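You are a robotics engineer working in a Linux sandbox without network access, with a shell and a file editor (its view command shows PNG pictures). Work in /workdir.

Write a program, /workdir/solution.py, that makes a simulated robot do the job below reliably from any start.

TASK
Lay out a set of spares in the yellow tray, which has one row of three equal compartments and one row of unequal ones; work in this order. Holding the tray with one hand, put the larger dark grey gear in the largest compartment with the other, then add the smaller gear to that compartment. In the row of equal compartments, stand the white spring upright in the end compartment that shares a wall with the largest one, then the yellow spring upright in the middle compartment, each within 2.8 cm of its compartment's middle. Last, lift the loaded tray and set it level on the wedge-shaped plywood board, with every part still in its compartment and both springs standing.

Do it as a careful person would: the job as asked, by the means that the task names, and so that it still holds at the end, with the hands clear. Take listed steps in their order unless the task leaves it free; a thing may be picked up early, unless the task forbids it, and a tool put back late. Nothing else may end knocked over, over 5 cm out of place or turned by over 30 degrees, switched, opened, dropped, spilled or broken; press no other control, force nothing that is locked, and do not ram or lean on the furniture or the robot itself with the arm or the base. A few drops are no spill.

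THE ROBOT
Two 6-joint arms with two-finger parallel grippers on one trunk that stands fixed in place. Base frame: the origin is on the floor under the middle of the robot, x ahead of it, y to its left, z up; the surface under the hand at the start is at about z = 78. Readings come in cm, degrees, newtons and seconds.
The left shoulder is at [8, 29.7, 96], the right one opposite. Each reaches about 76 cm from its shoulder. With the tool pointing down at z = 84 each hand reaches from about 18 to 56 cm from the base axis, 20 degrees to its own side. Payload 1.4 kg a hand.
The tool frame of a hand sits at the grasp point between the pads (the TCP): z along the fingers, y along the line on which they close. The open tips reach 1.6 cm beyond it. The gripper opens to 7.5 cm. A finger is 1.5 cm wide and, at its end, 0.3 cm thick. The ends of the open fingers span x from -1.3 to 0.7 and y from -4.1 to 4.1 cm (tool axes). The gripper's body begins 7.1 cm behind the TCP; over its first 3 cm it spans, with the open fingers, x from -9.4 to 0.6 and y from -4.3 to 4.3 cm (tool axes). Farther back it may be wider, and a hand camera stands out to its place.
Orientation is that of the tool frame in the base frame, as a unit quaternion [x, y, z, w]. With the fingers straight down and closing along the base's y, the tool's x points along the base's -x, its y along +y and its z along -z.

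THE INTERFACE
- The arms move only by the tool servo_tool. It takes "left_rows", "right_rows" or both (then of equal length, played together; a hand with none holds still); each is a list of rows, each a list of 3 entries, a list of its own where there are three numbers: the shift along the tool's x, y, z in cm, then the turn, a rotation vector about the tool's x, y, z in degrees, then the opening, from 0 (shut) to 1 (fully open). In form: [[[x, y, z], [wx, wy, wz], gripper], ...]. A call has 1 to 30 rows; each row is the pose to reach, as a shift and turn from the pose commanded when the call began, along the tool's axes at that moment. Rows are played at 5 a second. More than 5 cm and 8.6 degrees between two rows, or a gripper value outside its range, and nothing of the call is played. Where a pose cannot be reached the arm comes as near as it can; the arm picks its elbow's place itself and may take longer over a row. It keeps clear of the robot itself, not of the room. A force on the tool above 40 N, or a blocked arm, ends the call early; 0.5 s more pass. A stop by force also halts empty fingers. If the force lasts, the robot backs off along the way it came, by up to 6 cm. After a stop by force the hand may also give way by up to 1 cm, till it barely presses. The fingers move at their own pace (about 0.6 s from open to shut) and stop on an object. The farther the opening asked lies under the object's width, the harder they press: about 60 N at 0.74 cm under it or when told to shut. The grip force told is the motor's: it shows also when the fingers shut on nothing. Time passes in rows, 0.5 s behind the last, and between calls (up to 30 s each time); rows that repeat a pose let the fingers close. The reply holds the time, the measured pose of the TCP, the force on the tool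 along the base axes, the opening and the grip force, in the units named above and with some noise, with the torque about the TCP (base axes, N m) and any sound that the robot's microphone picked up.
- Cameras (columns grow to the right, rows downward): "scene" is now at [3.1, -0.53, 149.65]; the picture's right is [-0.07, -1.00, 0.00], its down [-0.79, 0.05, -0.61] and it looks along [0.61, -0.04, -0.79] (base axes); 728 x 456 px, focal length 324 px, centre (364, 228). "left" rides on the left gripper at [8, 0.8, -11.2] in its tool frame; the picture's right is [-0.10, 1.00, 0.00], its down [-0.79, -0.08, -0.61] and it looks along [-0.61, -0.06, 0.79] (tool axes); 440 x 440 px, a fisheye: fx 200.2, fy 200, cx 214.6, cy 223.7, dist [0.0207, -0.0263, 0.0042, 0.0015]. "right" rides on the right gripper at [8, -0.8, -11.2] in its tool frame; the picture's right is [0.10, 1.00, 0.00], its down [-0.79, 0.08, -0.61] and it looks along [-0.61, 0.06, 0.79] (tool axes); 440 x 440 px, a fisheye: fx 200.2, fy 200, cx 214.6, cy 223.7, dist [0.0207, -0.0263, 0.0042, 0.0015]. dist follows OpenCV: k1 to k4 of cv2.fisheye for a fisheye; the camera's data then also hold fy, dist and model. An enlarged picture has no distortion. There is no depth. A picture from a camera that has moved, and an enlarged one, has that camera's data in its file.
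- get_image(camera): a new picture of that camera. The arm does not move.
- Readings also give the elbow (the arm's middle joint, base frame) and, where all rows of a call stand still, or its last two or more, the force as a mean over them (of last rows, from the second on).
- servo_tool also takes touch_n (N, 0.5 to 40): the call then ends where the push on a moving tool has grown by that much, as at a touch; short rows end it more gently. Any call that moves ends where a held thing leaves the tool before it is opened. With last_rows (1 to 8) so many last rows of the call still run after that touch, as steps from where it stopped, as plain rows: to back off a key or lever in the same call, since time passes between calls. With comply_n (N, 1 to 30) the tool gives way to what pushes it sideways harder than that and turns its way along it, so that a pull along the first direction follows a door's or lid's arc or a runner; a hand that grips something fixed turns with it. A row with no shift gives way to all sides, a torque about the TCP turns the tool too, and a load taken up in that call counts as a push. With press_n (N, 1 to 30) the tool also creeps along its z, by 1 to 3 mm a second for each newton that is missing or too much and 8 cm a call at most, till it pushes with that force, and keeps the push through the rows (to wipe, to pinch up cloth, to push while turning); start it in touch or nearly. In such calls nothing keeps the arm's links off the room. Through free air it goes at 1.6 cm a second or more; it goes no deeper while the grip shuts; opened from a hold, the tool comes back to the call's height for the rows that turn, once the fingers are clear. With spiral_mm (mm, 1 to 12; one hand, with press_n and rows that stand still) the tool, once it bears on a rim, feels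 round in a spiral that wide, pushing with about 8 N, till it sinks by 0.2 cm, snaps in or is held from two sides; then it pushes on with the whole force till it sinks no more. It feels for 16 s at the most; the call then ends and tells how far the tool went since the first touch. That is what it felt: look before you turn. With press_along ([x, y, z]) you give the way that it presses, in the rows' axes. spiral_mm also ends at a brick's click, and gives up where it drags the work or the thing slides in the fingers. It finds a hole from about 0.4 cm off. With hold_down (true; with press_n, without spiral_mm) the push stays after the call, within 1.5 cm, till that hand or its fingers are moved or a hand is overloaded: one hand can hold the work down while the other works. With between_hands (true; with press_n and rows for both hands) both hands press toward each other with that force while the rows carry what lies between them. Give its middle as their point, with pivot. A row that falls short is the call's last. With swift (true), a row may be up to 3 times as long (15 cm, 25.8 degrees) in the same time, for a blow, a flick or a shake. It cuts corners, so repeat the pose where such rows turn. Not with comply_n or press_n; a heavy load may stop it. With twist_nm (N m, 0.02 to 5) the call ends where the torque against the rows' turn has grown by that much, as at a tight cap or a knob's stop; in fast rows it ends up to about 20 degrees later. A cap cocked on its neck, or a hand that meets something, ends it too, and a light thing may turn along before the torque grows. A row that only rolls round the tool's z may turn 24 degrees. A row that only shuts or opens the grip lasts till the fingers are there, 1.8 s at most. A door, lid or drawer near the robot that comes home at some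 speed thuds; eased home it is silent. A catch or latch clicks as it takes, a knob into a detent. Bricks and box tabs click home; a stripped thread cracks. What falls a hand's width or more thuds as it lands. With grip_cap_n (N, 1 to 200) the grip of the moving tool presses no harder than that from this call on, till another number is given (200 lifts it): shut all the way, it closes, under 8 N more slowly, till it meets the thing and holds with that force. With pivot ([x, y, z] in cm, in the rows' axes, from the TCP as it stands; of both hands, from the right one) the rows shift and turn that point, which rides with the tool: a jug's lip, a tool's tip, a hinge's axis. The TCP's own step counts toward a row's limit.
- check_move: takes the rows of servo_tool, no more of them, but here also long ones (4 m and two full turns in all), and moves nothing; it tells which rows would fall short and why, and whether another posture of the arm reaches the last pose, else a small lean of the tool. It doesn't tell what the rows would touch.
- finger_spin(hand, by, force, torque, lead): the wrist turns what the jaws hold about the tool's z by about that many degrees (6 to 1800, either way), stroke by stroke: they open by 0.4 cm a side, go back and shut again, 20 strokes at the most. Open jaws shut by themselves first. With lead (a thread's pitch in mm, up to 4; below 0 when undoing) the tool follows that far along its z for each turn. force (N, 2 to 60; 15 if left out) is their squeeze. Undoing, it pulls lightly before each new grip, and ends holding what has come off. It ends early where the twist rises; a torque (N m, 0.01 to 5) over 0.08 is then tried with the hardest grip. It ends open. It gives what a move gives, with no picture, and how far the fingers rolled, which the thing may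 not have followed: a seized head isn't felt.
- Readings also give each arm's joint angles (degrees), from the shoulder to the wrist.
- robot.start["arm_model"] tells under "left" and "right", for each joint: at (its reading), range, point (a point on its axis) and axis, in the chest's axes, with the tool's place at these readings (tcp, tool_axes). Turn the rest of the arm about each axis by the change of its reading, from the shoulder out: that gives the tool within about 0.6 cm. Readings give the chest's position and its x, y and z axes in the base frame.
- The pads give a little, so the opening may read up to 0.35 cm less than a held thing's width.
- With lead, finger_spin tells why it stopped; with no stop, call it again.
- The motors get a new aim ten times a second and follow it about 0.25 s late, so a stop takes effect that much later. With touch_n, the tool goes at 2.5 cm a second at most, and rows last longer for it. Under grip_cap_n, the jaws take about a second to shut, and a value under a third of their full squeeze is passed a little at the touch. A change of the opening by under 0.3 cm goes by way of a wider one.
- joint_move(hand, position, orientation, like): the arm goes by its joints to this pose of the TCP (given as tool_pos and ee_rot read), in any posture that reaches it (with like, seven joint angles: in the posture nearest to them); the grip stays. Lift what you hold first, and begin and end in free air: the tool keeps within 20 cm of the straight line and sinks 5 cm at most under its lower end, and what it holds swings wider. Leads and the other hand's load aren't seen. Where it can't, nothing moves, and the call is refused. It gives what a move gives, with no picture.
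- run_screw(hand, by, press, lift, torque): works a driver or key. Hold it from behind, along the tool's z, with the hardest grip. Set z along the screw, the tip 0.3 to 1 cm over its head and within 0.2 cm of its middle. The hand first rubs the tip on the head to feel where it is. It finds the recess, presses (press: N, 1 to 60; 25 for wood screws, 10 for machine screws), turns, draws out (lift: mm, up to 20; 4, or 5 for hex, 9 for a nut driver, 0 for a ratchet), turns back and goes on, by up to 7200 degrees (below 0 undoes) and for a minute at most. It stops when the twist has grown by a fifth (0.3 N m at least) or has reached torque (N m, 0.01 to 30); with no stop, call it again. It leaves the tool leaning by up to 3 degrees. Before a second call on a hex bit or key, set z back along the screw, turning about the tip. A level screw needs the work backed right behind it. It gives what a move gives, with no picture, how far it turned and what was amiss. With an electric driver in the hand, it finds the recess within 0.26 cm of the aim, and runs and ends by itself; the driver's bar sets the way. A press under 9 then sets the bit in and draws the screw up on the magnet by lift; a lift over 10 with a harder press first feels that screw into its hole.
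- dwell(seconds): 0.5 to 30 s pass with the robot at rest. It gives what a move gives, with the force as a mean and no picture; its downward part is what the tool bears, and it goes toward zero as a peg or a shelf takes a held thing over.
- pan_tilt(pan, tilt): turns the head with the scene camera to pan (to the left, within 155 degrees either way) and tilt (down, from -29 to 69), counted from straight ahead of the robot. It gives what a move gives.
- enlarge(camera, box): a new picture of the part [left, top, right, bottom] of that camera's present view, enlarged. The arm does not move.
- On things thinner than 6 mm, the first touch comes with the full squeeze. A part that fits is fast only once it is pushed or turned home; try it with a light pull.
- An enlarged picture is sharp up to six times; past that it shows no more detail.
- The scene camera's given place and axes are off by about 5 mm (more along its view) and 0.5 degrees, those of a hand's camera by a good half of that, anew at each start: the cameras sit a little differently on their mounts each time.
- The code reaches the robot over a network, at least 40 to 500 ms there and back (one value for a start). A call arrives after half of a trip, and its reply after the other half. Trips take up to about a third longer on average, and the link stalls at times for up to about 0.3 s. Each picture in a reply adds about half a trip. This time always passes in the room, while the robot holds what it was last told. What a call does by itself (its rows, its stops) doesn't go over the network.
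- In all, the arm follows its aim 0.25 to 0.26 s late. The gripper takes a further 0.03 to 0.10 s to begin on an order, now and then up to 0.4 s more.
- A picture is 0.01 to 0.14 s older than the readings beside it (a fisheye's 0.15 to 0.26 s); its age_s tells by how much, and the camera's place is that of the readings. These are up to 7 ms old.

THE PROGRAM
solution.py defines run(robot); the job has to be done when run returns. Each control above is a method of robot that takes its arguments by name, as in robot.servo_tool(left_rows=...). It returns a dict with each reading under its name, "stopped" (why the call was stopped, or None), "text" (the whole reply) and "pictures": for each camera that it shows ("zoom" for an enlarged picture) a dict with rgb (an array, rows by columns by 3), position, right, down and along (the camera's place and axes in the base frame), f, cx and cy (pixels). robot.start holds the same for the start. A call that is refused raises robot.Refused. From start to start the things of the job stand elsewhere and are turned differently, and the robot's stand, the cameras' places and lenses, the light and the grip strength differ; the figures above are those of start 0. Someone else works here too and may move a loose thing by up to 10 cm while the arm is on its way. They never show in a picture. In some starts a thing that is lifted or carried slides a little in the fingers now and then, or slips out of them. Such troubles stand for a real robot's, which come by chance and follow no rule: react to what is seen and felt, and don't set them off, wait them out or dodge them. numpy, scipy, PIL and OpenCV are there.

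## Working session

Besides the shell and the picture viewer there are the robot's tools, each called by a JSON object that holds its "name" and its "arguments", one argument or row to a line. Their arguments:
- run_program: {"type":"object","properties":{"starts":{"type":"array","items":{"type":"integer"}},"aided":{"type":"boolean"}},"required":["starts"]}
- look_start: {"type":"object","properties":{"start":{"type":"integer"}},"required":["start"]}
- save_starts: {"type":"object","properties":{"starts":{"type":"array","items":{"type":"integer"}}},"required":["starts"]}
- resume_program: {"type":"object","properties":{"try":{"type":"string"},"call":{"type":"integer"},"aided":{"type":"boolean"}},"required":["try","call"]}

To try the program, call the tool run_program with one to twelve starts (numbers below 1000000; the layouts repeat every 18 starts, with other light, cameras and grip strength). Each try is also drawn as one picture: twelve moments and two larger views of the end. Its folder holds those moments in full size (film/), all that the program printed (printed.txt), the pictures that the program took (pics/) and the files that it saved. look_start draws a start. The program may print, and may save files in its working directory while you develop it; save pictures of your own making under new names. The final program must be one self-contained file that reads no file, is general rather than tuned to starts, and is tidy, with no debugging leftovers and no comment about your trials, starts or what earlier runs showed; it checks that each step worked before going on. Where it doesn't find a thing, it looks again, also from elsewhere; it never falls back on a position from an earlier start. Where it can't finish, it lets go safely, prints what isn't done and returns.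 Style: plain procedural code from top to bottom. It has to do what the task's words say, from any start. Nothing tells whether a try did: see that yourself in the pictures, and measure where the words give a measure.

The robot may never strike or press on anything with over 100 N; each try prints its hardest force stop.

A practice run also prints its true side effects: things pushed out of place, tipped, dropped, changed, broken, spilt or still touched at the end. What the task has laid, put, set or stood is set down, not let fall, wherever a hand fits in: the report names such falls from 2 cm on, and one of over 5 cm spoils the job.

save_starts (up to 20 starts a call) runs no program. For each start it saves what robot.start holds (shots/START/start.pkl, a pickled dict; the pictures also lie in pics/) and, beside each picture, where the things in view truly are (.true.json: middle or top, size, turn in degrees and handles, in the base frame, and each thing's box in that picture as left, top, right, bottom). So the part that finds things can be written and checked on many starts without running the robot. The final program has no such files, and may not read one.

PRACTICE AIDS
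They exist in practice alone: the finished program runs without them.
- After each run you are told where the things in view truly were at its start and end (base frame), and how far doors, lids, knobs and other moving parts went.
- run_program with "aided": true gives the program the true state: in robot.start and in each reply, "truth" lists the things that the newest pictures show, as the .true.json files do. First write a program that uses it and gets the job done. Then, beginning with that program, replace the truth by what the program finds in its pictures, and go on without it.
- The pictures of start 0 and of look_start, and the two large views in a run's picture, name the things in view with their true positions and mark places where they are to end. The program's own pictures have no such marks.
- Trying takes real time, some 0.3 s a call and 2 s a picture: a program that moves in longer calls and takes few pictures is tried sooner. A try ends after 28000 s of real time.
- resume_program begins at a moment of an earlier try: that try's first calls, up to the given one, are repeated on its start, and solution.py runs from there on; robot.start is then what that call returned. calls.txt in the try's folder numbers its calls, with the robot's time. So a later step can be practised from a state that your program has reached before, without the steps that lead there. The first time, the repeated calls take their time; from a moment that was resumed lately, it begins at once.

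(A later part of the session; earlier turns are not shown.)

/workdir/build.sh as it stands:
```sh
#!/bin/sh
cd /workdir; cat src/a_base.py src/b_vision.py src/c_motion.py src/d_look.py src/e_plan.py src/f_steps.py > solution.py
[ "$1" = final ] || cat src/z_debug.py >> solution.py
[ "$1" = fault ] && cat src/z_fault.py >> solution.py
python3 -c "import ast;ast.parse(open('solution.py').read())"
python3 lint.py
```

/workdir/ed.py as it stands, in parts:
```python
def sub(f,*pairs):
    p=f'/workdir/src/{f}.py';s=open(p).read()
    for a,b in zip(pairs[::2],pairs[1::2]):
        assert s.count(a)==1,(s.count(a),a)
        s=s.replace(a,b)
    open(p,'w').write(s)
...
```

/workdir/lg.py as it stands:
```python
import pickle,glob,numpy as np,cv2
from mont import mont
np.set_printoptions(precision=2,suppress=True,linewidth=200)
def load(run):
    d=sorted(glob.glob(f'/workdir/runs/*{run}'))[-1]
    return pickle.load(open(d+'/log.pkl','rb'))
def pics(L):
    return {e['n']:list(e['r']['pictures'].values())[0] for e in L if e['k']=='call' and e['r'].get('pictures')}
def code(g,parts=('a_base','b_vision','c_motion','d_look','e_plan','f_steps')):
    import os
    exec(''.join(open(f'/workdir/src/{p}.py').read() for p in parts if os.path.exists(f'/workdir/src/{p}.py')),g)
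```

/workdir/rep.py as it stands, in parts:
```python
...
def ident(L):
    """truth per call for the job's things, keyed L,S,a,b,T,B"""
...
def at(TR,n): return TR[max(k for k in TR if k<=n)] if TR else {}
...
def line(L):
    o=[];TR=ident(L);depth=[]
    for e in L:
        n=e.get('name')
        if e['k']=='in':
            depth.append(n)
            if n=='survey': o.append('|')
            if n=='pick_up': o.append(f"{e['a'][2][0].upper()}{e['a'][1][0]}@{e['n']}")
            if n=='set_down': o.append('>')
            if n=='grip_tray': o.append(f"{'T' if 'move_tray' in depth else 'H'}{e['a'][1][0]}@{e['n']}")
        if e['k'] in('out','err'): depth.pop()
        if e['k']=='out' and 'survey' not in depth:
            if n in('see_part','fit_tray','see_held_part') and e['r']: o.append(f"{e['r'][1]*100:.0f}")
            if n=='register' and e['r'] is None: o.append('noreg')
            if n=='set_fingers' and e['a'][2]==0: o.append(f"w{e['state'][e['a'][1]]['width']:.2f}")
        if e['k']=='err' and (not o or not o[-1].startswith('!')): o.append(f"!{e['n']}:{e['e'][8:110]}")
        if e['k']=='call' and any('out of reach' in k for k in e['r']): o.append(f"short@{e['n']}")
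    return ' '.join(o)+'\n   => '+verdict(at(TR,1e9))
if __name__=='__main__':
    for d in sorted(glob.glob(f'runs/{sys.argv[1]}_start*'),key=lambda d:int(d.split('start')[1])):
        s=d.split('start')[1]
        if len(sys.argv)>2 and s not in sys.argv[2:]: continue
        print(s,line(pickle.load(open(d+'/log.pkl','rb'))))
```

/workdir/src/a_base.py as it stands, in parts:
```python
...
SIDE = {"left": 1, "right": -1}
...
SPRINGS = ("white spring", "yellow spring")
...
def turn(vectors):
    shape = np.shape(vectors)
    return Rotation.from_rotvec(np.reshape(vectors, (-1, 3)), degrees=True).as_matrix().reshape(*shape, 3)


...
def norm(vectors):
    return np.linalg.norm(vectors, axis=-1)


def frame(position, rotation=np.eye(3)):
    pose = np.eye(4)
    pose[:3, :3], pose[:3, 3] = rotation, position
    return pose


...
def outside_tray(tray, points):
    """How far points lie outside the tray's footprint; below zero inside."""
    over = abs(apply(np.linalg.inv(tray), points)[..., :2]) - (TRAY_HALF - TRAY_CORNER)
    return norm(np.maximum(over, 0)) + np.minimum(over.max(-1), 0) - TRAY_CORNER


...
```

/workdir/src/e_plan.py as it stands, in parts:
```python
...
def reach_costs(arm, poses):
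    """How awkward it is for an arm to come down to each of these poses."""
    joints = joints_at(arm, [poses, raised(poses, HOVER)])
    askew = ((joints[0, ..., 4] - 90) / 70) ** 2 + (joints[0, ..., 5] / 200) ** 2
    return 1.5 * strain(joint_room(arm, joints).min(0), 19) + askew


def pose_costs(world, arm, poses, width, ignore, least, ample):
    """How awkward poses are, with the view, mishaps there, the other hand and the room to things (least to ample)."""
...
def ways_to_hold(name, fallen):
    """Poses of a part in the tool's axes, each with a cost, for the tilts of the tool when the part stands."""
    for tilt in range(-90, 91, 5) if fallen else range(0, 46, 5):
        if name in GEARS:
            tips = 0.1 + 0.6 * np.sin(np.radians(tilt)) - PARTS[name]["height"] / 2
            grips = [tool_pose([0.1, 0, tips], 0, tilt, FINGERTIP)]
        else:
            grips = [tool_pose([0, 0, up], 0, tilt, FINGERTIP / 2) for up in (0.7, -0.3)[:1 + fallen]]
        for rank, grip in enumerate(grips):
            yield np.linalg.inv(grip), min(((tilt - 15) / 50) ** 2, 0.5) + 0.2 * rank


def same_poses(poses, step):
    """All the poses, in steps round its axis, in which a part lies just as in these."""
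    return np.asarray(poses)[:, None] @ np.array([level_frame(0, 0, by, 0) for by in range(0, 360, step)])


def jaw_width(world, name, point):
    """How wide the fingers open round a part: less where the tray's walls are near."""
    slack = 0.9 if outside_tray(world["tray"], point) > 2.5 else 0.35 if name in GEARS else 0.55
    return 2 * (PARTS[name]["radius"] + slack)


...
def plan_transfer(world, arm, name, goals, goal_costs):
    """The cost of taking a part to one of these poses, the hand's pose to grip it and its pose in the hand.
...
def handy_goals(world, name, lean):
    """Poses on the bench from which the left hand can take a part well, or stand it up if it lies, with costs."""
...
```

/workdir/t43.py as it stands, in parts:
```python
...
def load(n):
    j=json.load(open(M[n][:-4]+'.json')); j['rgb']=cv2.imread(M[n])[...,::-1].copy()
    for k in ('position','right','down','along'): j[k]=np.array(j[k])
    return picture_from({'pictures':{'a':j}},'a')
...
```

{"name": "run_program", "arguments": {
  "starts": [700005,700012],
  "aided": true
}}

```text
start 700005: the program ran to its end; ended at 625 s after 317 calls; force stops 0; side effects: spring tipped; picture: runs/044_start700005/film.png
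truly, at the start (base frame, cm): pinion gear middle [49.8, -26.7, 78.7], turned -73.0 degrees; parts tray middle [53.7, -9.1, 79.5], turned -117.0 degrees; parts tray large compartment top [49.1, -11.1, 78.2], turned -117.0 degrees; pinion gear middle [59.8, 11.5, 78.7], turned 72.0 degrees; shock spring middle [56.8, 20.8, 80.2], turned 149.0 degrees; parts tray top [53.7, -9.1, 78.4], turned -117.0 degrees; shock spring middle [52.8, 13.3, 80.2], turned 124.0 degrees; plywood offcut middle [55.9, -45.8, 78.4], turned 155.0 degrees; insulating tape middle [51.0, 30.6, 78.9], turned -90.0 degrees
truly, at the end (base frame, cm): pinion gear middle [43.8, 4.4, 79.1], turned -15.0 degrees; parts tray middle [48.2, -0.6, 79.5], turned 159.0 degrees; parts tray large compartment top [45.7, 3.8, 78.2], turned 159.0 degrees; pinion gear middle [48.6, 3.5, 79.1], turned 90.0 degrees; shock spring middle [42.4, -2.1, 80.6], turned 132.0 degrees; parts tray top [48.2, -0.6, 78.4], turned 159.0 degrees; shock spring middle [52.8, 10.2, 79.0], turned -121.0 degrees; plywood offcut middle [55.9, -45.8, 78.4], turned 155.0 degrees; marker pen middle [47.0, -83.0, 78.9], turned -70.0 degrees
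truly, parts that move: rear left wheel hub turns from 0 (shut) to 360 (open) degrees: 0 at the start, 0 to 0 on the way, 0 at the end; rear left body pad turns from -12 (shut) to 12 (open) degrees: -0 at the start, -0 to -0 on the way, -0 at the end; left battery strap turns from 0 (shut) to 100 (open) degrees: -0 at the start, -0 to -0 on the way, -0 at the end; front left steering knuckle turns from -18 (shut) to 18 (open) degrees: 0 at the start, 0 to 0 on the way, 0 at the end; motor fan rotor turns from 0 (shut) to 360 (open) degrees: 0 at the start, 0 to 0 on the way, 0 at the end
Looking again, as the larger gear is not where it should be.
Looking again, as the larger gear has slipped out.
Looking again, as the left hand does not get down to its place.
Looking again, as neither hand could take the yellow spring.
Looking again, as neither hand could take the yellow spring.
Looking again, as neither hand could take the yellow spring.
Looking again, as neither hand could take the yellow spring.
Looking again, as neither hand could take the yellow spring.
Looking again, as neither hand could take the yellow spring.
Looking again, as neither hand could take the yellow spring.
Not done: the yellow spring is not in its place; the tray is not on the board

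start 700012: the program ran to its end; ended at 370 s after 218 calls; force stops 0; side effects: none; picture: runs/044_start700012/film.png
truly, at the start (base frame, cm): pinion gear middle [34.6, 0.8, 78.7], turned -52.0 degrees; parts tray middle [49.5, 8.8, 79.5], turned 70.0 degrees; parts tray large compartment top [53.9, 11.3, 78.2], turned 70.0 degrees; pinion gear middle [56.0, 52.2, 78.7], turned -161.0 degrees; shock spring middle [44.3, 33.4, 80.2], turned 63.0 degrees; parts tray top [49.5, 8.8, 78.4], turned 70.0 degrees; shock spring middle [38.2, 33.5, 80.2], turned -30.0 degrees; plywood offcut middle [50.4, -12.9, 78.4], turned -70.0 degrees; insulating tape middle [46.0, 57.8, 78.9], turned -90.0 degrees
truly, at the end (base frame, cm): pinion gear middle [55.3, -13.4, 79.9], turned -55.0 degrees; parts tray middle [50.3, -13.6, 80.3], turned 60.0 degrees; parts tray large compartment top [55.0, -11.8, 79.0], turned 60.0 degrees; pinion gear middle [54.3, -10.2, 79.9], turned 155.0 degrees; shock spring middle [50.3, -7.6, 81.4], turned 97.0 degrees; parts tray top [50.3, -13.6, 79.2], turned 60.0 degrees; shock spring middle [47.7, -12.1, 81.4], turned -158.0 degrees; plywood offcut middle [50.4, -12.9, 78.4], turned -70.0 degrees; insulating tape middle [46.0, 57.8, 78.9], turned -90.0 degrees; marker pen middle [42.0, -83.0, 78.9], turned -70.0 degrees
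truly, parts that move: motor fan rotor turns from 0 (shut) to 360 (open) degrees: 0 at the start, 0 to 0 on the way, 0 at the end; front left steering knuckle turns from -18 (shut) to 18 (open) degrees: 0 at the start, 0 to 0 on the way, 0 at the end; rear left body pad turns from -12 (shut) to 12 (open) degrees: -0 at the start, -0 to -0 on the way, -0 at the end; left battery strap turns from 0 (shut) to 100 (open) degrees: -0 at the start, -0 to -0 on the way, -0 at the end; front left wheel hub turns from 0 (shut) to 360 (open) degrees: -0 at the start, -0 to -0 on the way, -0 at the end; front left body pad turns from -12 (shut) to 12 (open) degrees: -0 at the start, -0 to -0 on the way, -0 at the end; rear left wheel hub turns from 0 (shut) to 360 (open) degrees: 0 at the start, 0 to 0 on the way, 0 at the end
Done: the loaded tray stands on the board.
```

```bash
cd /workdir && ./build.sh final; python3 rep.py 044; cat > t58.py <<'E'
from rep import *
for d in sorted(glob.glob(f'runs/{sys.argv[1]}_start*')):
    L=pickle.load(open(d+'/log.pkl','rb'));TR=ident(L)
    for e in L:
        if e.get('name')=='set_down':
            if e['k']=='in': n0=e['n'];what=e['state'][e['a'][1]]['holds']
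            else: print(d[-6:],what,n0,e['n'],e['k'],'tray moved %.1f'%norm(np.subtract(at(TR,e['n'])['T']['centre'],at(TR,n0)['T']['centre'])))
E
python3 t58.py 044
```

```text
700005 | Tr@23 85 70 w0.12 77 69 77 79 81 81 83 90 Lr@47 96 94 w2.57 > 98 Hr@72 99 noreg noreg 85 w0.22 noreg noreg 73 Ll@85 0 !89:the larger gear is not where it should be') | Hr@103 92 90 w0.22 69 Ll@111 95 87 w2.60 !121:the larger gear has slipped out') | Hr@135 92 94 97 94 91 91 w0.22 73 Ll@153 95 87 w2.57 > 74 98 Sl@182 97 92 w1.77 > 89 78 Wl@214 97 92 w2.26 > 89 93 Yl@244 100 100 w2.29 > 81 !273:the left hand does not get down to its place') > 66 | !289:neither hand could take the yellow spring') | !293:neither hand could take the yellow spring') | !297:neither hand could take the yellow spring') | !301:neither hand could take the yellow spring') | !305:neither hand could take the yellow spring') | !309:neither hand could take the yellow spring') | !313:neither hand could take the yellow spring') |
   => L(5.9,-3.1) S(1.1,-4.0) a(4.9,3.5) b(-0.4,-11.7,t90) T(26.1,-37.7,z1.5,t0)
700012 | Ll@23 95 94 w2.54 > 68 Hr@43 105 97 w0.22 61 Ll@53 90 93 w2.54 > 75 84 Sl@82 94 89 w1.76 > 73 57 Wl@115 97 97 w2.02 > 86 83 Yl@145 100 100 w2.26 > 81 72 Tr@177 103 100 103 94 w0.22 67 53 59 65 61 66 62 90 |
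   => L(2.7,-4.2) S(4.9,-1.8) a(5.2,3.0) b(-0.0,3.0) T(0.6,-0.3,z2.3,t0)
700005 larger gear 58 72 out tray moved 0.0
700005 larger gear 163 182 out tray moved 0.1
700005 smaller gear 191 210 out tray moved 0.2
700005 white spring 226 244 out tray moved 0.0
700005 yellow spring 253 273 err tray moved 0.4
700005 yellow spring 273 281 out tray moved 0.0
700012 larger gear 35 43 out tray moved 0.0
700012 larger gear 63 82 out tray moved 0.1
700012 smaller gear 91 110 out tray moved 0.1
700012 white spring 127 145 out tray moved 0.0
700012 yellow spring 154 177 out tray moved 0.0
```

```bash
cd /workdir && cat > t59.py <<'E'
from rep import *
import copy,time
L=load('044_start700005');TR=ident(L)
print([(n,at(TR,n)['b']['centre'][2],at(TR,n)['b']['tilt']) for n in range(272,285)])
e=[e for e in L if e['k']=='in' and e['name']=='make_handy' and e['n']>280][0]
W=dict(L[-1]['world'],**copy.deepcopy(e['state']));name=SPRINGS[1]
W.pop('mottle');W.pop('scene');pickle.dump(W,open('w044.pkl','wb'))
p=W['parts'][name];print(p[:3,3],p[:3,2],outside_tray(W['tray'],p[:3,3]))
for h in SIDE:
    arm=W[h];width=jaw_width(W,name,p[:3,3])
    for flip in (0,180):
        alike=same_poses([p@frame([0,0,0],turn([0,flip,0]))],10)[0];o=[]
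        for in_hand,c in ways_to_hold(name,True):
            g=alike@np.linalg.inv(in_hand);r=reach_costs(arm,g).min();k=pose_costs(W,arm,g,width,[name],-.1,1.2).min()
            if np.isfinite(k): o.append((round(np.degrees(np.arctan2(in_hand[0,2],-in_hand[2,2]))),round(float(k),1)))
        print(h,flip,o[::2])
for lean in(0,-90):
    g=handy_goals(W,name,lean);print(lean,len(g[0]),[plan_transfer(W,W[h],name,*g)[0] for h in SIDE])
E
python3 t59.py
```

```text
[(272, 82.8, 40), (273, 82.9, 37), (274, 85.6, 39), (275, 85.6, 39), (276, 84.4, 40), (277, 81.4, 40), (278, 79.1, 90), (279, 79.0, 90), (280, 79.0, 90), (281, 79.0, 90), (282, 79.0, 90), (283, 79.0, 90), (284, 79.0, 90)]
[53.   10.47 79.05] [ 0.81 -0.59 -0.  ] 5.2088968626822645
left 0 []
left 180 [(80, 0.1), (75, 0.0), (70, 0.0), (65, 0.0), (60, 0.0), (55, 0.0), (50, 0.0), (45, 0.1), (40, 0.4)]
right 0 []
right 180 []
0 100 [inf, inf]
-90 188 [inf, inf]
```

```bash
cd /workdir && sed -i 's/^def one(i):/stand_spring.__globals__.update(pick_up=pick_up,set_down=set_down,bring_tray=bring_tray)\ndef one(i):/' t60.py && time python3 t60.py 20
```

```text
5 fail | 53,10:-36  FAIL neither hand 1s | 50,11:-62 lLlLlUlU ok 12s | 60,-4:-144 rUrU ok 2s | 60,18:34  FAIL neither hand 1s | 63,14:-9  FAIL neither hand 1s | 60,28:-174 lUlU ok 2s | 64,20:-117 lUlU ok 2s | 44,28:-73 lUlU ok 5s | 61,9:158 lUlU ok 3s | 61,5:-143 lLlLlUlU ok 13s | 63,1:-62  FAIL neither hand 1s | 47,14:-143 lUlU ok 6s | 62,30:1  FAIL neither hand 0s | 61,30:-68 lLlUlU ok 5s | 61,8:-107 lLlUlU ok 7s | 58,28:124 lUlU ok 3s | 55,11:34 lLlLlUlU ok 11s | 61,-1:-159 rLrUrU ok 8s | 52,24:101 lUlU ok 4s | 50,24:-79 lUlU ok 5s
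real	0m46.897s
user	1m26.695s
sys	0m3.078s
```

```bash
cd /workdir && python3 - <<'E'
from ed import *
sub('e_plan','range(-90, 91, 5) if fallen','range(-90, 136, 5) if fallen')
E
time python3 t60.py 40
```

```text
0 fail | 53,10:-36 lLlLlUlU ok 14s | 50,11:-62 lLlLlUlU ok 16s | 60,-4:-144 rUrU ok 2s | 60,18:34 lLlLlUlU ok 13s | 63,14:-9 lLlLlUlU ok 13s | 60,28:-174 lUlU ok 2s | 64,20:-117 lUlU ok 2s | 44,28:-73 lUlU ok 5s | 61,9:158 lUlU ok 3s | 61,5:-143 lLlLlUlU ok 13s | 63,1:-62 lLlUlU ok 8s | 47,14:-143 lUlU ok 6s | 62,30:1 lLlUlU ok 7s | 61,30:-68 lLlUlU ok 6s | 61,8:-107 lLlUlU ok 7s | 58,28:124 lUlU ok 3s | 55,11:34 lLlLlUlU ok 13s | 61,-1:-159 rLrUrU ok 8s | 52,24:101 lUlU ok 4s | 50,24:-79 lUlU ok 5s | 50,12:44 lLlUlU ok 9s | 60,19:-104 lLlUlU ok 9s | 46,21:165 lUlU ok 3s | 58,20:46 lLlLlUlU ok 14s | 51,10:-153 lLlUlU ok 9s | 64,27:44 lLlLlUlU ok 12s | 45,23:-67 lUlU ok 4s | 63,27:4 lLlLlUlU ok 12s | 61,31:-84 lLlUlU ok 5s | 45,14:-173 lUlU ok 4s | 49,11:33 lLlLlUlU ok 16s | 62,-5:-118 rUrU ok 2s | 47,17:136 lUlU ok 3s | 53,17:-33 lLlUlU ok 9s | 44,30:87 lUlU ok 5s | 51,12:-23 lLlLlUlU ok 13s | 62,10:-114 lLlUlU ok 8s | 58,21:25 lLlUlU ok 7s | 58,20:-24 lLlUlU ok 8s | 54,16:49 lLlUlU ok 8s
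real	2m39.166s
user	4m54.846s
sys	0m10.442s
```

```bash
cd /workdir && ls && cat build.sh && ls runs 2>/dev/null | tail -20
```

```text
an1.py
build.sh
chk.py
chk024.py
chk040.py
cl.py
dbg.py
ds
e1.py
e2.py
ed.py
fit0.py
fr.py
gearfits.pkl
gh.py
hh.py
hh2.py
hs.py
kin.py
lg.py
lint.py
mk.py
mont.py
mv.py
off.py
offall.sh
pics
probe3.py
pv.py
reg0.py
rep.py
runs
shots
show.py
sl.py
solution.py
solution_024.py.bak
solution_034.py.bak
solution_040.py.bak
src
src_bak_0400
src_bak_0430
src_bak_0650
start0
sv.py
t1.py
t10.py
t11.py
t12.py
t13.py
t14.py
t15.py
t16.py
t17.py
t18.py
t19.py
t2.py
t20.py
t21.py
t22.py
t23.py
t24.py
t25.py
t26.py
t27.py
t28.py
t3.py
t30.py
t31.py
t32.py
t33.py
t34.py
t35.py
t36.py
t37.py
t38.py
t4.py
t40.py
t41.py
t42.py
t43.py
t44.py
t45.py
t5.py
t50.py
t51.py
t52.py
t53.py
t54.py
t55.py
t56.py
t57.py
t58.py
t59.py
t6.py
t60.py
t7.py
t8.py
t9.py
tab.py
tp.py
tv.py
tv2.py
tv3.py
tv4.py
tv5.py
util.py
v
w044.pkl
#!/bin/sh
cd /workdir; cat src/a_base.py src/b_vision.py src/c_motion.py src/d_look.py src/e_plan.py src/f_steps.py > solution.py
[ "$1" = final ] || cat src/z_debug.py >> solution.py
[ "$1" = fault ] && cat src/z_fault.py >> solution.py
python3 -c "import ast;ast.parse(open('solution.py').read())"
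python3 lint.py
037_start47
038_start39
039_start39
040_start700002
040_start700003
040_start700004
040_start700005
040_start700006
040_start700007
040_start700008
040_start700009
040_start700010
040_start700011
040_start700012
040_start700013
041_start700005
042_start700005
043_start700005
044_start700005
044_start700012
```

```bash
cd /workdir && sed -n 270,300p runs/044_start700005/calls.txt | cut -c1-200; tail -30 runs/044_start700005/printed.txt | cut -c1-200; ./build.sh; diff <(cat src/a_base.py src/b_vision.py src/c_motion.py src/d_look.py src/e_plan.py src/f_steps.py) solution_040.py.bak
```

```text
270 484.5 s servo_tool
271 487.3 s servo_tool
272 489.4 s servo_tool
273 491.0 s servo_tool
274 494.6 s servo_tool
275 494.7 s get_image
276 496.8 s servo_tool
277 499.0 s servo_tool
278 500.4 s servo_tool
279 502.9 s servo_tool
280 503.0 s get_image
281 503.6 s enlarge
282 505.0 s servo_tool
283 507.4 s servo_tool
284 512.9 s servo_tool
285 514.6 s joint_move
286 514.8 s enlarge
287 515.0 s enlarge
288 515.2 s enlarge
289 515.6 s enlarge
290 532.1 s enlarge
291 532.3 s enlarge
292 532.5 s enlarge
293 533.0 s enlarge
294 547.7 s enlarge
295 547.9 s enlarge
296 548.1 s enlarge
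297 548.5 s enlarge
298 563.2 s enlarge
299 563.4 s enlarge
300 563.7 s enlarge
Looking again, as the larger gear is not where it should be.
Looking again, as the larger gear has slipped out.
Looking again, as the left hand does not get down to its place.
Looking again, as neither hand could take the yellow spring.
Looking again, as neither hand could take the yellow spring.
Looking again, as neither hand could take the yellow spring.
Looking again, as neither hand could take the yellow spring.
Looking again, as neither hand could take the yellow spring.
Looking again, as neither hand could take the yellow spring.
Looking again, as neither hand could take the yellow spring.
Not done: the yellow spring is not in its place; the tray is not on the board
917,924d916
< def go_up(world, arm, by, speed=6.0):
<     """Go straight up. An arm that was pressing down falls short at first."""
<     target = raised(hand_pose(arm), by)
<     move(world, arm, target, speed)
<     if hand_pose(arm)[2, 3] < target[2, 3] - 0.6:
<         move(world, arm, target, speed)
< 
< 
1357c1349
<     for tilt in range(-90, 136, 5) if fallen else range(0, 46, 5):
---
>     for tilt in range(-90, 91, 5) if fallen else range(0, 46, 5):
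1642d1633
<     A held part that keeps touching down a little early has slid in the fingers, and is down all the same.
1645c1636
<     for tolerance, share, slide in ((0.35, 0.25, 0), (0.45, 0.7, 0), (0.5, 0.7, 1), (0.6, 0, 1.2)):
---
>     for tolerance, share in ((0.35, 0.25), (0.45, 0.7), (0.5, 0.7), (0.6, 0)):
1653c1644
<         if norm(miss[:2]) < tolerance + 0.1 and miss[2] > -tolerance - (slide if arm["holds"] else 0):
---
>         if norm(miss[:2]) < tolerance + 0.1 and miss[2] > -tolerance:
1656c1647
<         go_up(world, arm, HOVER)
---
>         move(world, arm, raised(hand_pose(arm), HOVER))
1690c1681
<     go_up(world, arm, HOVER + 0.3, 4)
---
>     move(world, arm, raised(hand_pose(arm), HOVER + 0.3), 4)
```

{"name": "resume_program", "arguments": {
  "try": "044_start700005",
  "call": 285,
  "aided": true
}}

```text
start 700005: the program ran to its end; ended at 726 s after 126 calls; force stops 0; side effects: spring tipped; picture: runs/045_start700005/film.png
truly, at the start (base frame, cm): pinion gear middle [49.8, -26.7, 78.7], turned -73.0 degrees; parts tray middle [53.7, -9.1, 79.5], turned -117.0 degrees; parts tray large compartment top [49.1, -11.1, 78.2], turned -117.0 degrees; pinion gear middle [59.8, 11.5, 78.7], turned 72.0 degrees; shock spring middle [56.8, 20.8, 80.2], turned 149.0 degrees; parts tray top [53.7, -9.1, 78.4], turned -117.0 degrees; shock spring middle [52.8, 13.3, 80.2], turned 124.0 degrees; plywood offcut middle [55.9, -45.8, 78.4], turned 155.0 degrees; insulating tape middle [51.0, 30.6, 78.9], turned -90.0 degrees
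truly, at the end (base frame, cm): pinion gear middle [59.2, -40.0, 79.9], turned -94.0 degrees; parts tray middle [55.2, -45.3, 80.3], turned 80.0 degrees; parts tray large compartment top [59.0, -42.0, 79.0], turned 80.0 degrees; pinion gear middle [59.3, -44.9, 79.9], turned 10.0 degrees; shock spring middle [52.6, -39.9, 81.4], turned 53.0 degrees; parts tray top [55.2, -45.3, 79.2], turned 80.0 degrees; shock spring middle [51.8, -44.5, 81.4], turned -43.0 degrees; plywood offcut middle [55.9, -45.8, 78.4], turned 155.0 degrees; marker pen middle [47.0, -83.0, 78.9], turned -70.0 degrees
truly, parts that move: left battery strap turns from 0 (shut) to 100 (open) degrees: -0 at the start, -0 to -0 on the way, -0 at the end; motor fan rotor turns from 0 (shut) to 360 (open) degrees: 0 at the start, 0 to 0 on the way, 0 at the end; front left steering knuckle turns from -18 (shut) to 18 (open) degrees: 0 at the start, 0 to 0 on the way, 0 at the end; rear left wheel hub turns from 0 (shut) to 360 (open) degrees: 0 at the start, 0 to 0 on the way, 0 at the end; front left wheel hub turns from 0 (shut) to 360 (open) degrees: -0 at the start, -0 to -0 on the way, -0 at the end; rear left body pad turns from -12 (shut) to 12 (open) degrees: -0 at the start, -0 to -0 on the way, -0 at the end
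Done: the loaded tray stands on the board.
```

View /workdir/runs/045_start700005/film.png

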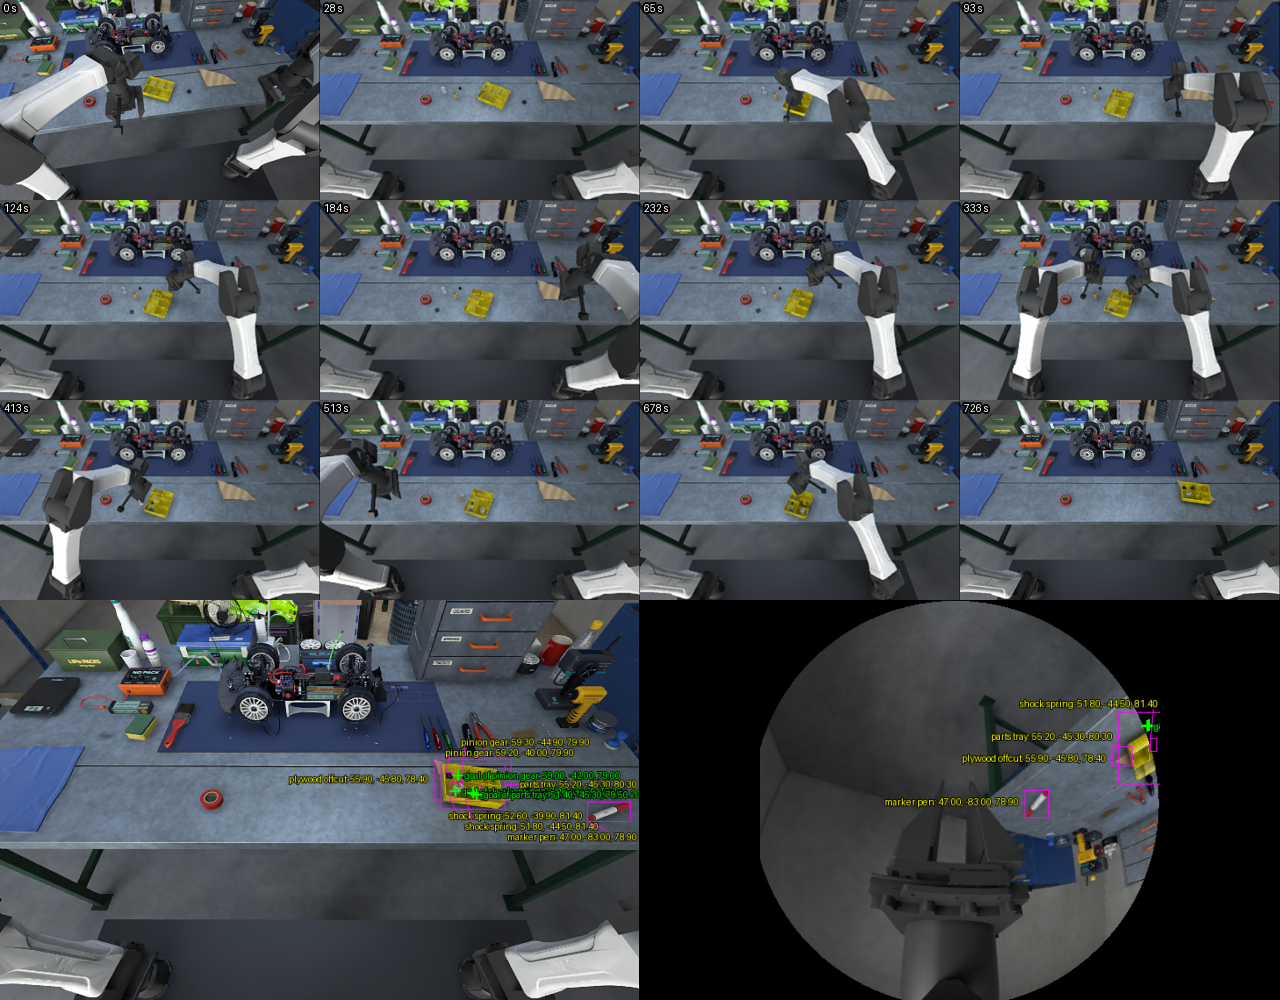

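```bash
cd /workdir && python3 rep.py 045 | cut -c1-220 | tail -30; cat src/e_plan.py
```

```text
700005 | Yl@23 58 46 w2.29 > 100 Yl@44 short@45 100 short@49 98 100 100 100 100 w2.26 > 82 80 Tr@83 84 87 w0.09 87 78 92 90 93 91 97 94 94 94 108 |
   => L(5.9,-3.0) S(1.1,-4.0) a(4.9,3.5) b(0.2,3.5,t180) T(0.8,-0.2,z2.3,t0)


# ---------------------------------------------------------------- planning

def strain(margin, ample):
    """A cost that is nil with an ample margin, 1 with none, and endless below that."""
    return np.where(margin < 0, np.inf, (1 - np.clip(margin / ample, 0, 1)) ** 2)


def squeeze(margins, ample):
    """The cost of the margins along a way. It may be as tight as its ends are, but otherwise must not touch."""
    if margins.min() < min(0, margins[0] - 0.2, margins[-1] - 0.2):
        return np.inf
    return max(0, 1 - margins[2:-2].min() / ample) ** 2 + (np.maximum(0, 1 - margins / ample / 2.5) ** 2).mean() / 3


def cheapest(poses, costs, count):
    order = np.argsort(costs)[:min(count, np.isfinite(costs).sum())]
    return np.array(poses)[order], costs[order]


def hand_points(width):
    """Points on the fingers, and round the gripper's body and camera."""
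    points = [lattice(np.linspace(-10, 1, 6), span(4.8, 2.4), (-5.6, -9)),
              lattice((7, 10.2), (-1.6, 1.6), (-10.4, -13.6))]
    for z in (1.6, 1.1, 0.6, 0.1, -0.4, -0.9, -1.5, -2.1, -2.8, -3.5, -4.4):
        back, front, thick = (np.interp(-z, -FINGER[:, 0], FINGER[:, k]) for k in (1, 2, 3))
        faces = np.outer((-1, 1), (width / 2, width / 2 + thick)).ravel()
        points.append(lattice(np.linspace(back, front, int(front - back) // 2 + 2), faces, [z]))
    return np.vstack(points)


def held_points(arm):
    """Points on what a hand holds, in the tool's axes."""
    return apply(arm["in_hand"], tray_points() if arm["holds"] == "tray" else part_points(arm["holds"], 8))


def arm_balls(arm, poses):
    """The middles of the balls that enclose a hand, its wrist and the forearm."""
    joints = joints_for(arm, poses)
    leans = np.cumsum(joints[:, 1:4] + arm["zero"], 1)
    upper, last = (Rotation.from_euler("ZY", np.c_[arm["sense"] * joints[:, 0], leans[:, k]], True) for k in (0, 2))
    wrists = poses @ frame(arm["wrist"])
    wrists[:, :3, :3] = last.as_matrix()
    wrists, elbows = apply_each(wrists, WRIST_BALLS[:, :3]), arm["base"] + upper.apply([0, 0, arm["lengths"][0]])
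    forearms = wrists[:, -1:] + FOREARM_BALLS[:, :1] * (elbows[:, None] - wrists[:, -1:])
    return np.concatenate([apply_each(poses, HAND_BALLS[:, :3]), wrists, forearms], 1)


def arm_gaps(arm, poses, other, other_poses):
    """The spare room between the arms, for each pose of the one and each pose of the other."""
    first, second = arm_balls(arm, poses), arm_balls(other, other_poses)
    radii = np.r_[HAND_BALLS[:, 3], WRIST_BALLS[:, 3], FOREARM_BALLS[:, 1]]
    distances = cdist(first.reshape(-1, 3), second.reshape(-1, 3)).reshape(*first.shape[:2], *second.shape[:2])
    return (distances - radii - radii[:, None, None]).min((1, 3)) - ARM_GAP


def other_arm(world, arm):
    return world["left" if arm["hand"] == "right" else "right"]


def bench_in_sight(world, poses):
    """The area of bare bench by which a hand's camera can find its place at each pose."""
    cameras = apply_each(poses, HAND_CAMERA[None])
    rays = lattice(span(21, 3.5), span(21, 3.5), [BENCH]) - cameras * [0, 0, 1]
    seen = (rays * (poses[:, :3, :3] @ HAND_VIEW)[:, None]).sum(-1) > 0.47 * norm(rays)
    seen &= (norm(rays[..., :2]) < 6 - 2.4 * rays[..., 2]) & (bare_bench(world, cameras + rays, PARTS) > 1.8)
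    return 3.5 ** 2 * seen.sum(1)


def reach_costs(arm, poses):
    """How awkward it is for an arm to come down to each of these poses."""
    joints = joints_at(arm, [poses, raised(poses, HOVER)])
    askew = ((joints[0, ..., 4] - 90) / 70) ** 2 + (joints[0, ..., 5] / 200) ** 2
    return 1.5 * strain(joint_room(arm, joints).min(0), 19) + askew


def pose_costs(world, arm, poses, width, ignore, least, ample):
    """How awkward poses are, with the view, mishaps there, the other hand and the room to things (least to ample)."""
    costs, other = reach_costs(arm, poses), other_arm(world, arm)
    good = np.isfinite(costs)
    if not good.any():
        return costs
    poses = poses[good]
    points = apply_each(poses, hand_points(width))
    nearest = room(world, points, ignore).min(1)
    costs[good] += 2 * strain(nearest - least, ample - least) + 12 * np.maximum(0.4 - nearest, 0) ** 2
    costs[good] += strain((points[..., 2] - floor_under(world, points)).min(1) + 0.3, 0.3)
    costs[good] += 2 * strain(bench_in_sight(world, poses), 260)
    for failed in world["failed"]:
        costs[good] += 0.6 * (abs(poses - failed) < [0.25, 0.25, 0.25, 1.5]).all((1, 2))
    if other["claim"] is not None:
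        gaps = np.min([arm_gaps(arm, raised(poses, by), other, other["claim"][None])[:, 0] for by in (0, HOVER)], 0)
        costs[good] += 2 * strain(gaps - np.clip(outside_tray(world["tray"], poses[:, :3, 3]), 0, 2.5), 2.2)
    return costs


def plan_route(world, arm, start, end):
    """The cost of the best way for a hand and its load from start to end, and that way."""
    points, other, held = hand_points(arm["opening"] or arm["width"]), other_arm(world, arm), arm["holds"]
    lowest, ignore = TRAVEL_HEIGHT, [held] + (load_of(world) if held == "tray" else [])
    if held:
        lowest, points = max(start[2, 3], end[2, 3]) - BENCH, np.vstack([points, held_points(arm)])
    best = np.inf, None
    for lift, bulge in lattice((0, 1.2, 2.4, 4), (0, -3, 3, -6, 6, -10, 10, -15, 15)):
        cost = lift / 2 + abs(bulge) / 30
        if cost < best[0]:
            path = route(arm, start, end, lowest + lift, bulge)
            cost += 3 * squeeze(room(world, apply_each(path, points), ignore).min(1), 0.9)
            cost += squeeze(joint_room(arm, joints_at(arm, path)) + 3, 3)
            if held:
                cost += 2 * squeeze((path @ arm["in_hand"])[:, 0, 3] - world["edge"] - 2, 4)
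            if other["claim"] is not None:
                cost += 2 * squeeze(arm_gaps(arm, path, other, other["claim"][None])[:, 0], 2.2)
            best = min(best, (cost, path), key=lambda option: option[0])
    return best


def ways_to_hold(name, fallen):
    """Poses of a part in the tool's axes, each with a cost, for the tilts of the tool when the part stands."""
    for tilt in range(-90, 136, 5) if fallen else range(0, 46, 5):
        if name in GEARS:
            tips = 0.1 + 0.6 * np.sin(np.radians(tilt)) - PARTS[name]["height"] / 2
            grips = [tool_pose([0.1, 0, tips], 0, tilt, FINGERTIP)]
        else:
            grips = [tool_pose([0, 0, up], 0, tilt, FINGERTIP / 2) for up in (0.7, -0.3)[:1 + fallen]]
        for rank, grip in enumerate(grips):
            yield np.linalg.inv(grip), min(((tilt - 15) / 50) ** 2, 0.5) + 0.2 * rank


def same_poses(poses, step):
    """All the poses, in steps round its axis, in which a part lies just as in these."""
    return np.asarray(poses)[:, None] @ np.array([level_frame(0, 0, by, 0) for by in range(0, 360, step)])


def jaw_width(world, name, point):
    """How wide the fingers open round a part: less where the tray's walls are near."""
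    slack = 0.9 if outside_tray(world["tray"], point) > 2.5 else 0.35 if name in GEARS else 0.55
    return 2 * (PARTS[name]["radius"] + slack)


def plan_drop(world, arm, name, in_hand, goals, goal_costs):
    """The cost and the pose of the hand for the best way to set a held part down in one of these poses.

    In the tray a gear may touch down on its rim first, so that the fingers stand steeper between the walls.
    """
    if not len(goals):
        return np.inf, None
    point = goals[0][:3, 3]
    leans = np.array((0, 10, 20) if name in GEARS and outside_tray(world["tray"], point) < 0 else (0,))
    landings = np.array([resting(name, [0, 0, -PARTS[name]["height"] / 2], 0, lean) for lean in leans])
    poses = same_poses(goals, 15)[:, :, None] @ landings @ np.linalg.inv(in_hand)
    costs = np.broadcast_to(goal_costs[:, None, None] + (leans / 30) ** 2, poses.shape[:3]).ravel()
    poses = poses.reshape(-1, 4, 4)
    likely = np.argsort(costs + reach_costs(arm, poses))[:900]
    costs = costs[likely] + pose_costs(world, arm, poses[likely], jaw_width(world, name, point), [name], -0.1, 0.7)
    return costs.min(), poses[likely[costs.argmin()]]


def plan_transfer(world, arm, name, goals, goal_costs):
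    """The cost of taking a part to one of these poses, the hand's pose to grip it and its pose in the hand.

    Beside a wall the open fingers may come down off its middle; shutting, they draw it to theirs.
    """
    part = world["parts"][name]
    width, alike = jaw_width(world, name, part[:3, 3]), same_poses([part], 10)[0]
    asides = np.array([frame([0, side * (width / 2 - PARTS[name]["radius"]), 0]) for side in (0, -0.6, 0.6)])
    best = np.inf, None, None
    for in_hand, cost in sorted(ways_to_hold(name, not upright(part)), key=lambda way: way[1]):
        grips = (alike @ np.linalg.inv(in_hand) @ asides[:, None]).reshape(-1, 4, 4)
        costs = cost + pose_costs(world, arm, grips, width, [name], -0.1, 1.2) + np.repeat([0, 1, 1], len(alike))
        if costs.min() < best[0]:
            grip = grips[costs.argmin()]
            total, drop = plan_drop(world, arm, name, in_hand, goals, goal_costs + costs.min())
            if total < best[0]:
                empty, laden = dict(arm, opening=width), dict(arm, opening=width, holds=name, in_hand=in_hand)
                total += plan_route(world, empty, drawn_in(arm, AHEAD), raised(grip, HOVER))[0] / 4
                total += plan_route(world, laden, raised(grip, HOVER + 0.4), raised(drop, HOVER))[0] / 2
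            best = min(best, (total, grip, in_hand), key=lambda option: option[0])
    return best


def cell_goals(world, name):
    """How a part may stand in its compartment, with costs. The larger gear leaves room for the smaller."""
    low, high = PARTS[name]["cell"]
    if name in GEARS:
        offsets = lattice(span(1, 0.5), span(1, 0.5)) * ((high - low) / 2 - PARTS[name]["radius"] - 0.55)
    else:
        offsets = lattice(span(0.4, 0.4), span(0.8, 0.8))
    spots = apply(world["tray"], np.c_[(low + high) / 2 + offsets, np.full(len(offsets), TRAY_FLOOR)])
    costs = 3 * strain(room(world, spots + [0, 0, 0.5], [name, "tray"]) - PARTS[name]["radius"], 1.6)
    if name in SPRINGS:
        costs += 0.3 * norm(offsets)
    elif name == GEARS[0]:
        costs += 3 * strain(abs(offsets[:, 0]), 2.0)
    return cheapest([resting(name, spot) for spot in spots], costs, 25)


def bench_spots(world, ignore=()):
    """Free spots on the bare bench, with costs."""
    spots = lattice(world["edge"] + np.arange(3.5, 24, 2.5), span(45, 3), [BENCH])
    gaps = bare_bench(world, spots, ignore)
    return spots[gaps > 3], strain(gaps[gaps > 3] - 3, 3)


def handy_goals(world, name, lean):
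    """Poses on the bench from which the left hand can take a part well, or stand it up if it lies, with costs."""
    left = world["left"]
    spots, costs = bench_spots(world, [name])
    azimuths = azimuth_of(left, spots)
    angles = [(0, 45)] if lean else lattice((-30, 0, 30), (15, 30))
    grips = np.array([tool_pose(spot + [0, 0, 2], azimuth + by, tilt)
                      for spot, azimuth in zip(spots, azimuths) for by, tilt in angles])
    alone = dict(world, right=dict(world["right"], claim=None))
    taking = np.minimum(pose_costs(world, left, grips, 4.5, [name], 0.5, 1.5),
                        pose_costs(alone, left, grips, 4.5, [name], 0.5, 1.5) + 1.5)
    costs += 2 * taking.reshape(len(spots), -1).min(1) + norm(spots - world["parts"][name][:3, 3]) / 40
    yaws = np.array((0, -85, 85) if lean else (0,))
    goals = [resting(name, spot, azimuth + yaw, lean) for spot, azimuth in zip(spots, azimuths) for yaw in yaws]
    return cheapest(goals, np.add.outer(costs, abs(yaws) / 40).ravel(), len(spots))


def pinches():
    """Poses of a hand that pinches one of the walls, in the tray's frame."""
    poses = []
    for x, y, along, draft in PINCH_PLACES:
        wall = frame([x, y, PINCH_HEIGHT], turn([0, 0, along]) @ turn([draft, 0, 0]))
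        poses += [wall @ tool_pose([0, 0, 0], way, tilt, FINGERTIP) for way in (0, 180) for tilt in (8, 20, 31, 41)]
    return np.array(poses)


def work_costs(world, trays):
    """For each pose of the tray, how awkward it is for the left hand to fill it while the right one holds it.

    Also gives the right hand's pose for each.
    """
    left, right = world["left"], world["right"]

    def over_cell(name, height, tilts, short=0.0):
        middle = np.r_[PARTS[name]["cell"].mean(0), height]
        return np.array([tool_pose(middle, *angles, short) for angles in lattice(range(0, 360, 30), tilts)])

    drops = over_cell(GEARS[0], 0.7, (10, 20, 30), FINGERTIP)
    drop_costs = 1.5 * strain(wall_room(apply_each(drops, hand_points(3.0))) + 0.2, 1.2)
    drop_costs += 2 * norm(drops[:, :2, 2]) ** 2
    hold_costs = strain(norm(pinches()[:, :2, 3] - drops[0, :2, 3]) - 8, 1)
    drops, holds = trays[:, None] @ drops, trays[:, None] @ pinches()
    rest = sum(reach_costs(left, trays[:, None] @ over_cell(name, 4, (20, 30))).min(1) / 2 for name in SPRINGS)
    rest += (trays[:, 1, 3] / 20) ** 2
    bounds = rest + (drop_costs + reach_costs(left, drops)).min(1) + (hold_costs + reach_costs(right, holds)).min(1)
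    costs, chosen, ignore = np.full(len(trays), np.inf), holds[:, 0].copy(), ["tray", *GEARS] + load_of(world)
    for i in cheapest(range(len(trays)), bounds, 120)[0]:
        there = dict(world, tray=trays[i])
        dropping = drop_costs + pose_costs(there, left, drops[i], 3.0, ignore, 0.3, 1.2)
        holding = hold_costs + pose_costs(there, right, holds[i], PINCH_OPENING, ignore, 0.3, 1.2)
        (drop, dropping), (hold, holding) = cheapest(drops[i], dropping, 12), cheapest(holds[i], holding, 30)
        if len(drop) and len(hold):
            gaps = np.min([arm_gaps(left, raised(drop, by), right, hold) for by in (0, HOVER)], 0)
            pairs = dropping[:, None] + holding + 2 * strain(gaps - 0.3, 3.3)
            costs[i], chosen[i] = pairs.min() + rest[i], hold[pairs.min(0).argmin()]
    return costs, chosen


def stations(world):
    """Poses in which the tray can stand free on the bench between the arms, with costs."""
    grid = lattice(world["edge"] + np.arange(8, 24, 3), span(20, 4), range(0, 360, 20))
    trays = np.array([level_frame(*entry) for entry in grid])
    points = apply_each(trays, tray_points())
    costs = strain(room(world, points + [0, 0, 0.5], ["tray"] + load_of(world)).min(1) - 1.2, 2.5)
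    behind = room(world, points + [3, 0, 0.5], ["tray", "clutter"] + load_of(world)).min(1)
    costs += 2 * strain(behind + 3, 6)  # a part close behind the tray is hard to get at
    costs += strain(outside_board(world["board"], points).min(1) - 0.8, 1) / 2
    costs += strain(points[..., 0].min(1) - world["edge"] + 1, 2) / 2
    return trays[np.isfinite(costs)], costs[np.isfinite(costs)]


def board_stations(world):
    """Poses of the tray over the widest part of the board, costing more the more of it overhangs."""
    corners = world["board"]
    trays = np.array([level_frame(*board_middle(corners), yaw, BENCH + BOARD_THICKNESS) for yaw in range(0, 360, 10)])
    points = apply_each(trays, tray_points())
    costs = strain(room(world, points, ["tray"] + load_of(world)).min(1) - 0.3, 1.5)
    costs += 2 * strain(-outside_board(corners, apply_each(trays, LOADED_MIDDLE[None]))[:, 0] - 1.5, 2.5)
    overhang = np.maximum(outside_board(corners, points), 0).mean(1)
    return trays, costs + overhang - overhang.min()


def plan_tray_move(world, trays, stop_costs, goal_costs, worth):
    """The next move of the tray toward the best of these poses, if all told it costs less than worth.

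    The way may lead over other poses, where the tray is set down and gripped anew. Gives the arm, its pinch in the
    tray's frame and the pose to go to, or None.
    """
    arms, grips, now = [world[hand] for hand in SIDE], pinches(), world["tray"]
    ignore = ["tray"] + load_of(world)
    levers = TRAY_MOVE_COST + (norm(grips[:, :2, 3]) / 12) ** 2 + norm(grips[:, :2, 2]) ** 4
    ends = np.array([reach_costs(arm, trays[:, None] @ grips) for arm in arms]) + stop_costs[:, None] / 2
    remaining = goal_costs
    for _ in range(2):
        onward = (ends + remaining[:, None]).min(1, keepdims=True) + levers
        remaining = np.minimum(goal_costs, (ends + onward).min((0, 2)) + 0.5)
    starts = np.array([pose_costs(world, arm, now @ grips, PINCH_OPENING, ["tray"], 0.25, 1.2) for arm in arms])
    effort = np.array([apart(now, tray) for tray in trays]) @ [0.01, 0.001]
    costs = (starts + levers)[:, None] + ends + (remaining + effort + stop_costs / 2)[:, None]
    best = worth, None
    for a, t, g in zip(*np.unravel_index(np.argsort(costs, None)[:150], costs.shape)):
        if costs[a, t, g] + 0.3 >= best[0]:
            break
        end = trays[t] @ grips[g]
        cost = costs[a, t, g] + strain(room(world, apply(end, hand_points(PINCH_OPENING)), ignore).min() - 0.5, 1)
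        if cost < best[0]:
            lifted = [raised(tray, BENCH + TRAY_LIFT - tray[2, 3]) @ grips[g] for tray in (now, trays[t])]
            laden = dict(arms[a], opening=PINCH_OPENING, holds="tray", in_hand=np.linalg.inv(grips[g]))
            cost += plan_route(world, laden, *lifted)[0]
        best = min(best, (cost, (arms[a], grips[g], trays[t])), key=lambda option: option[0])
    return best[1]
```

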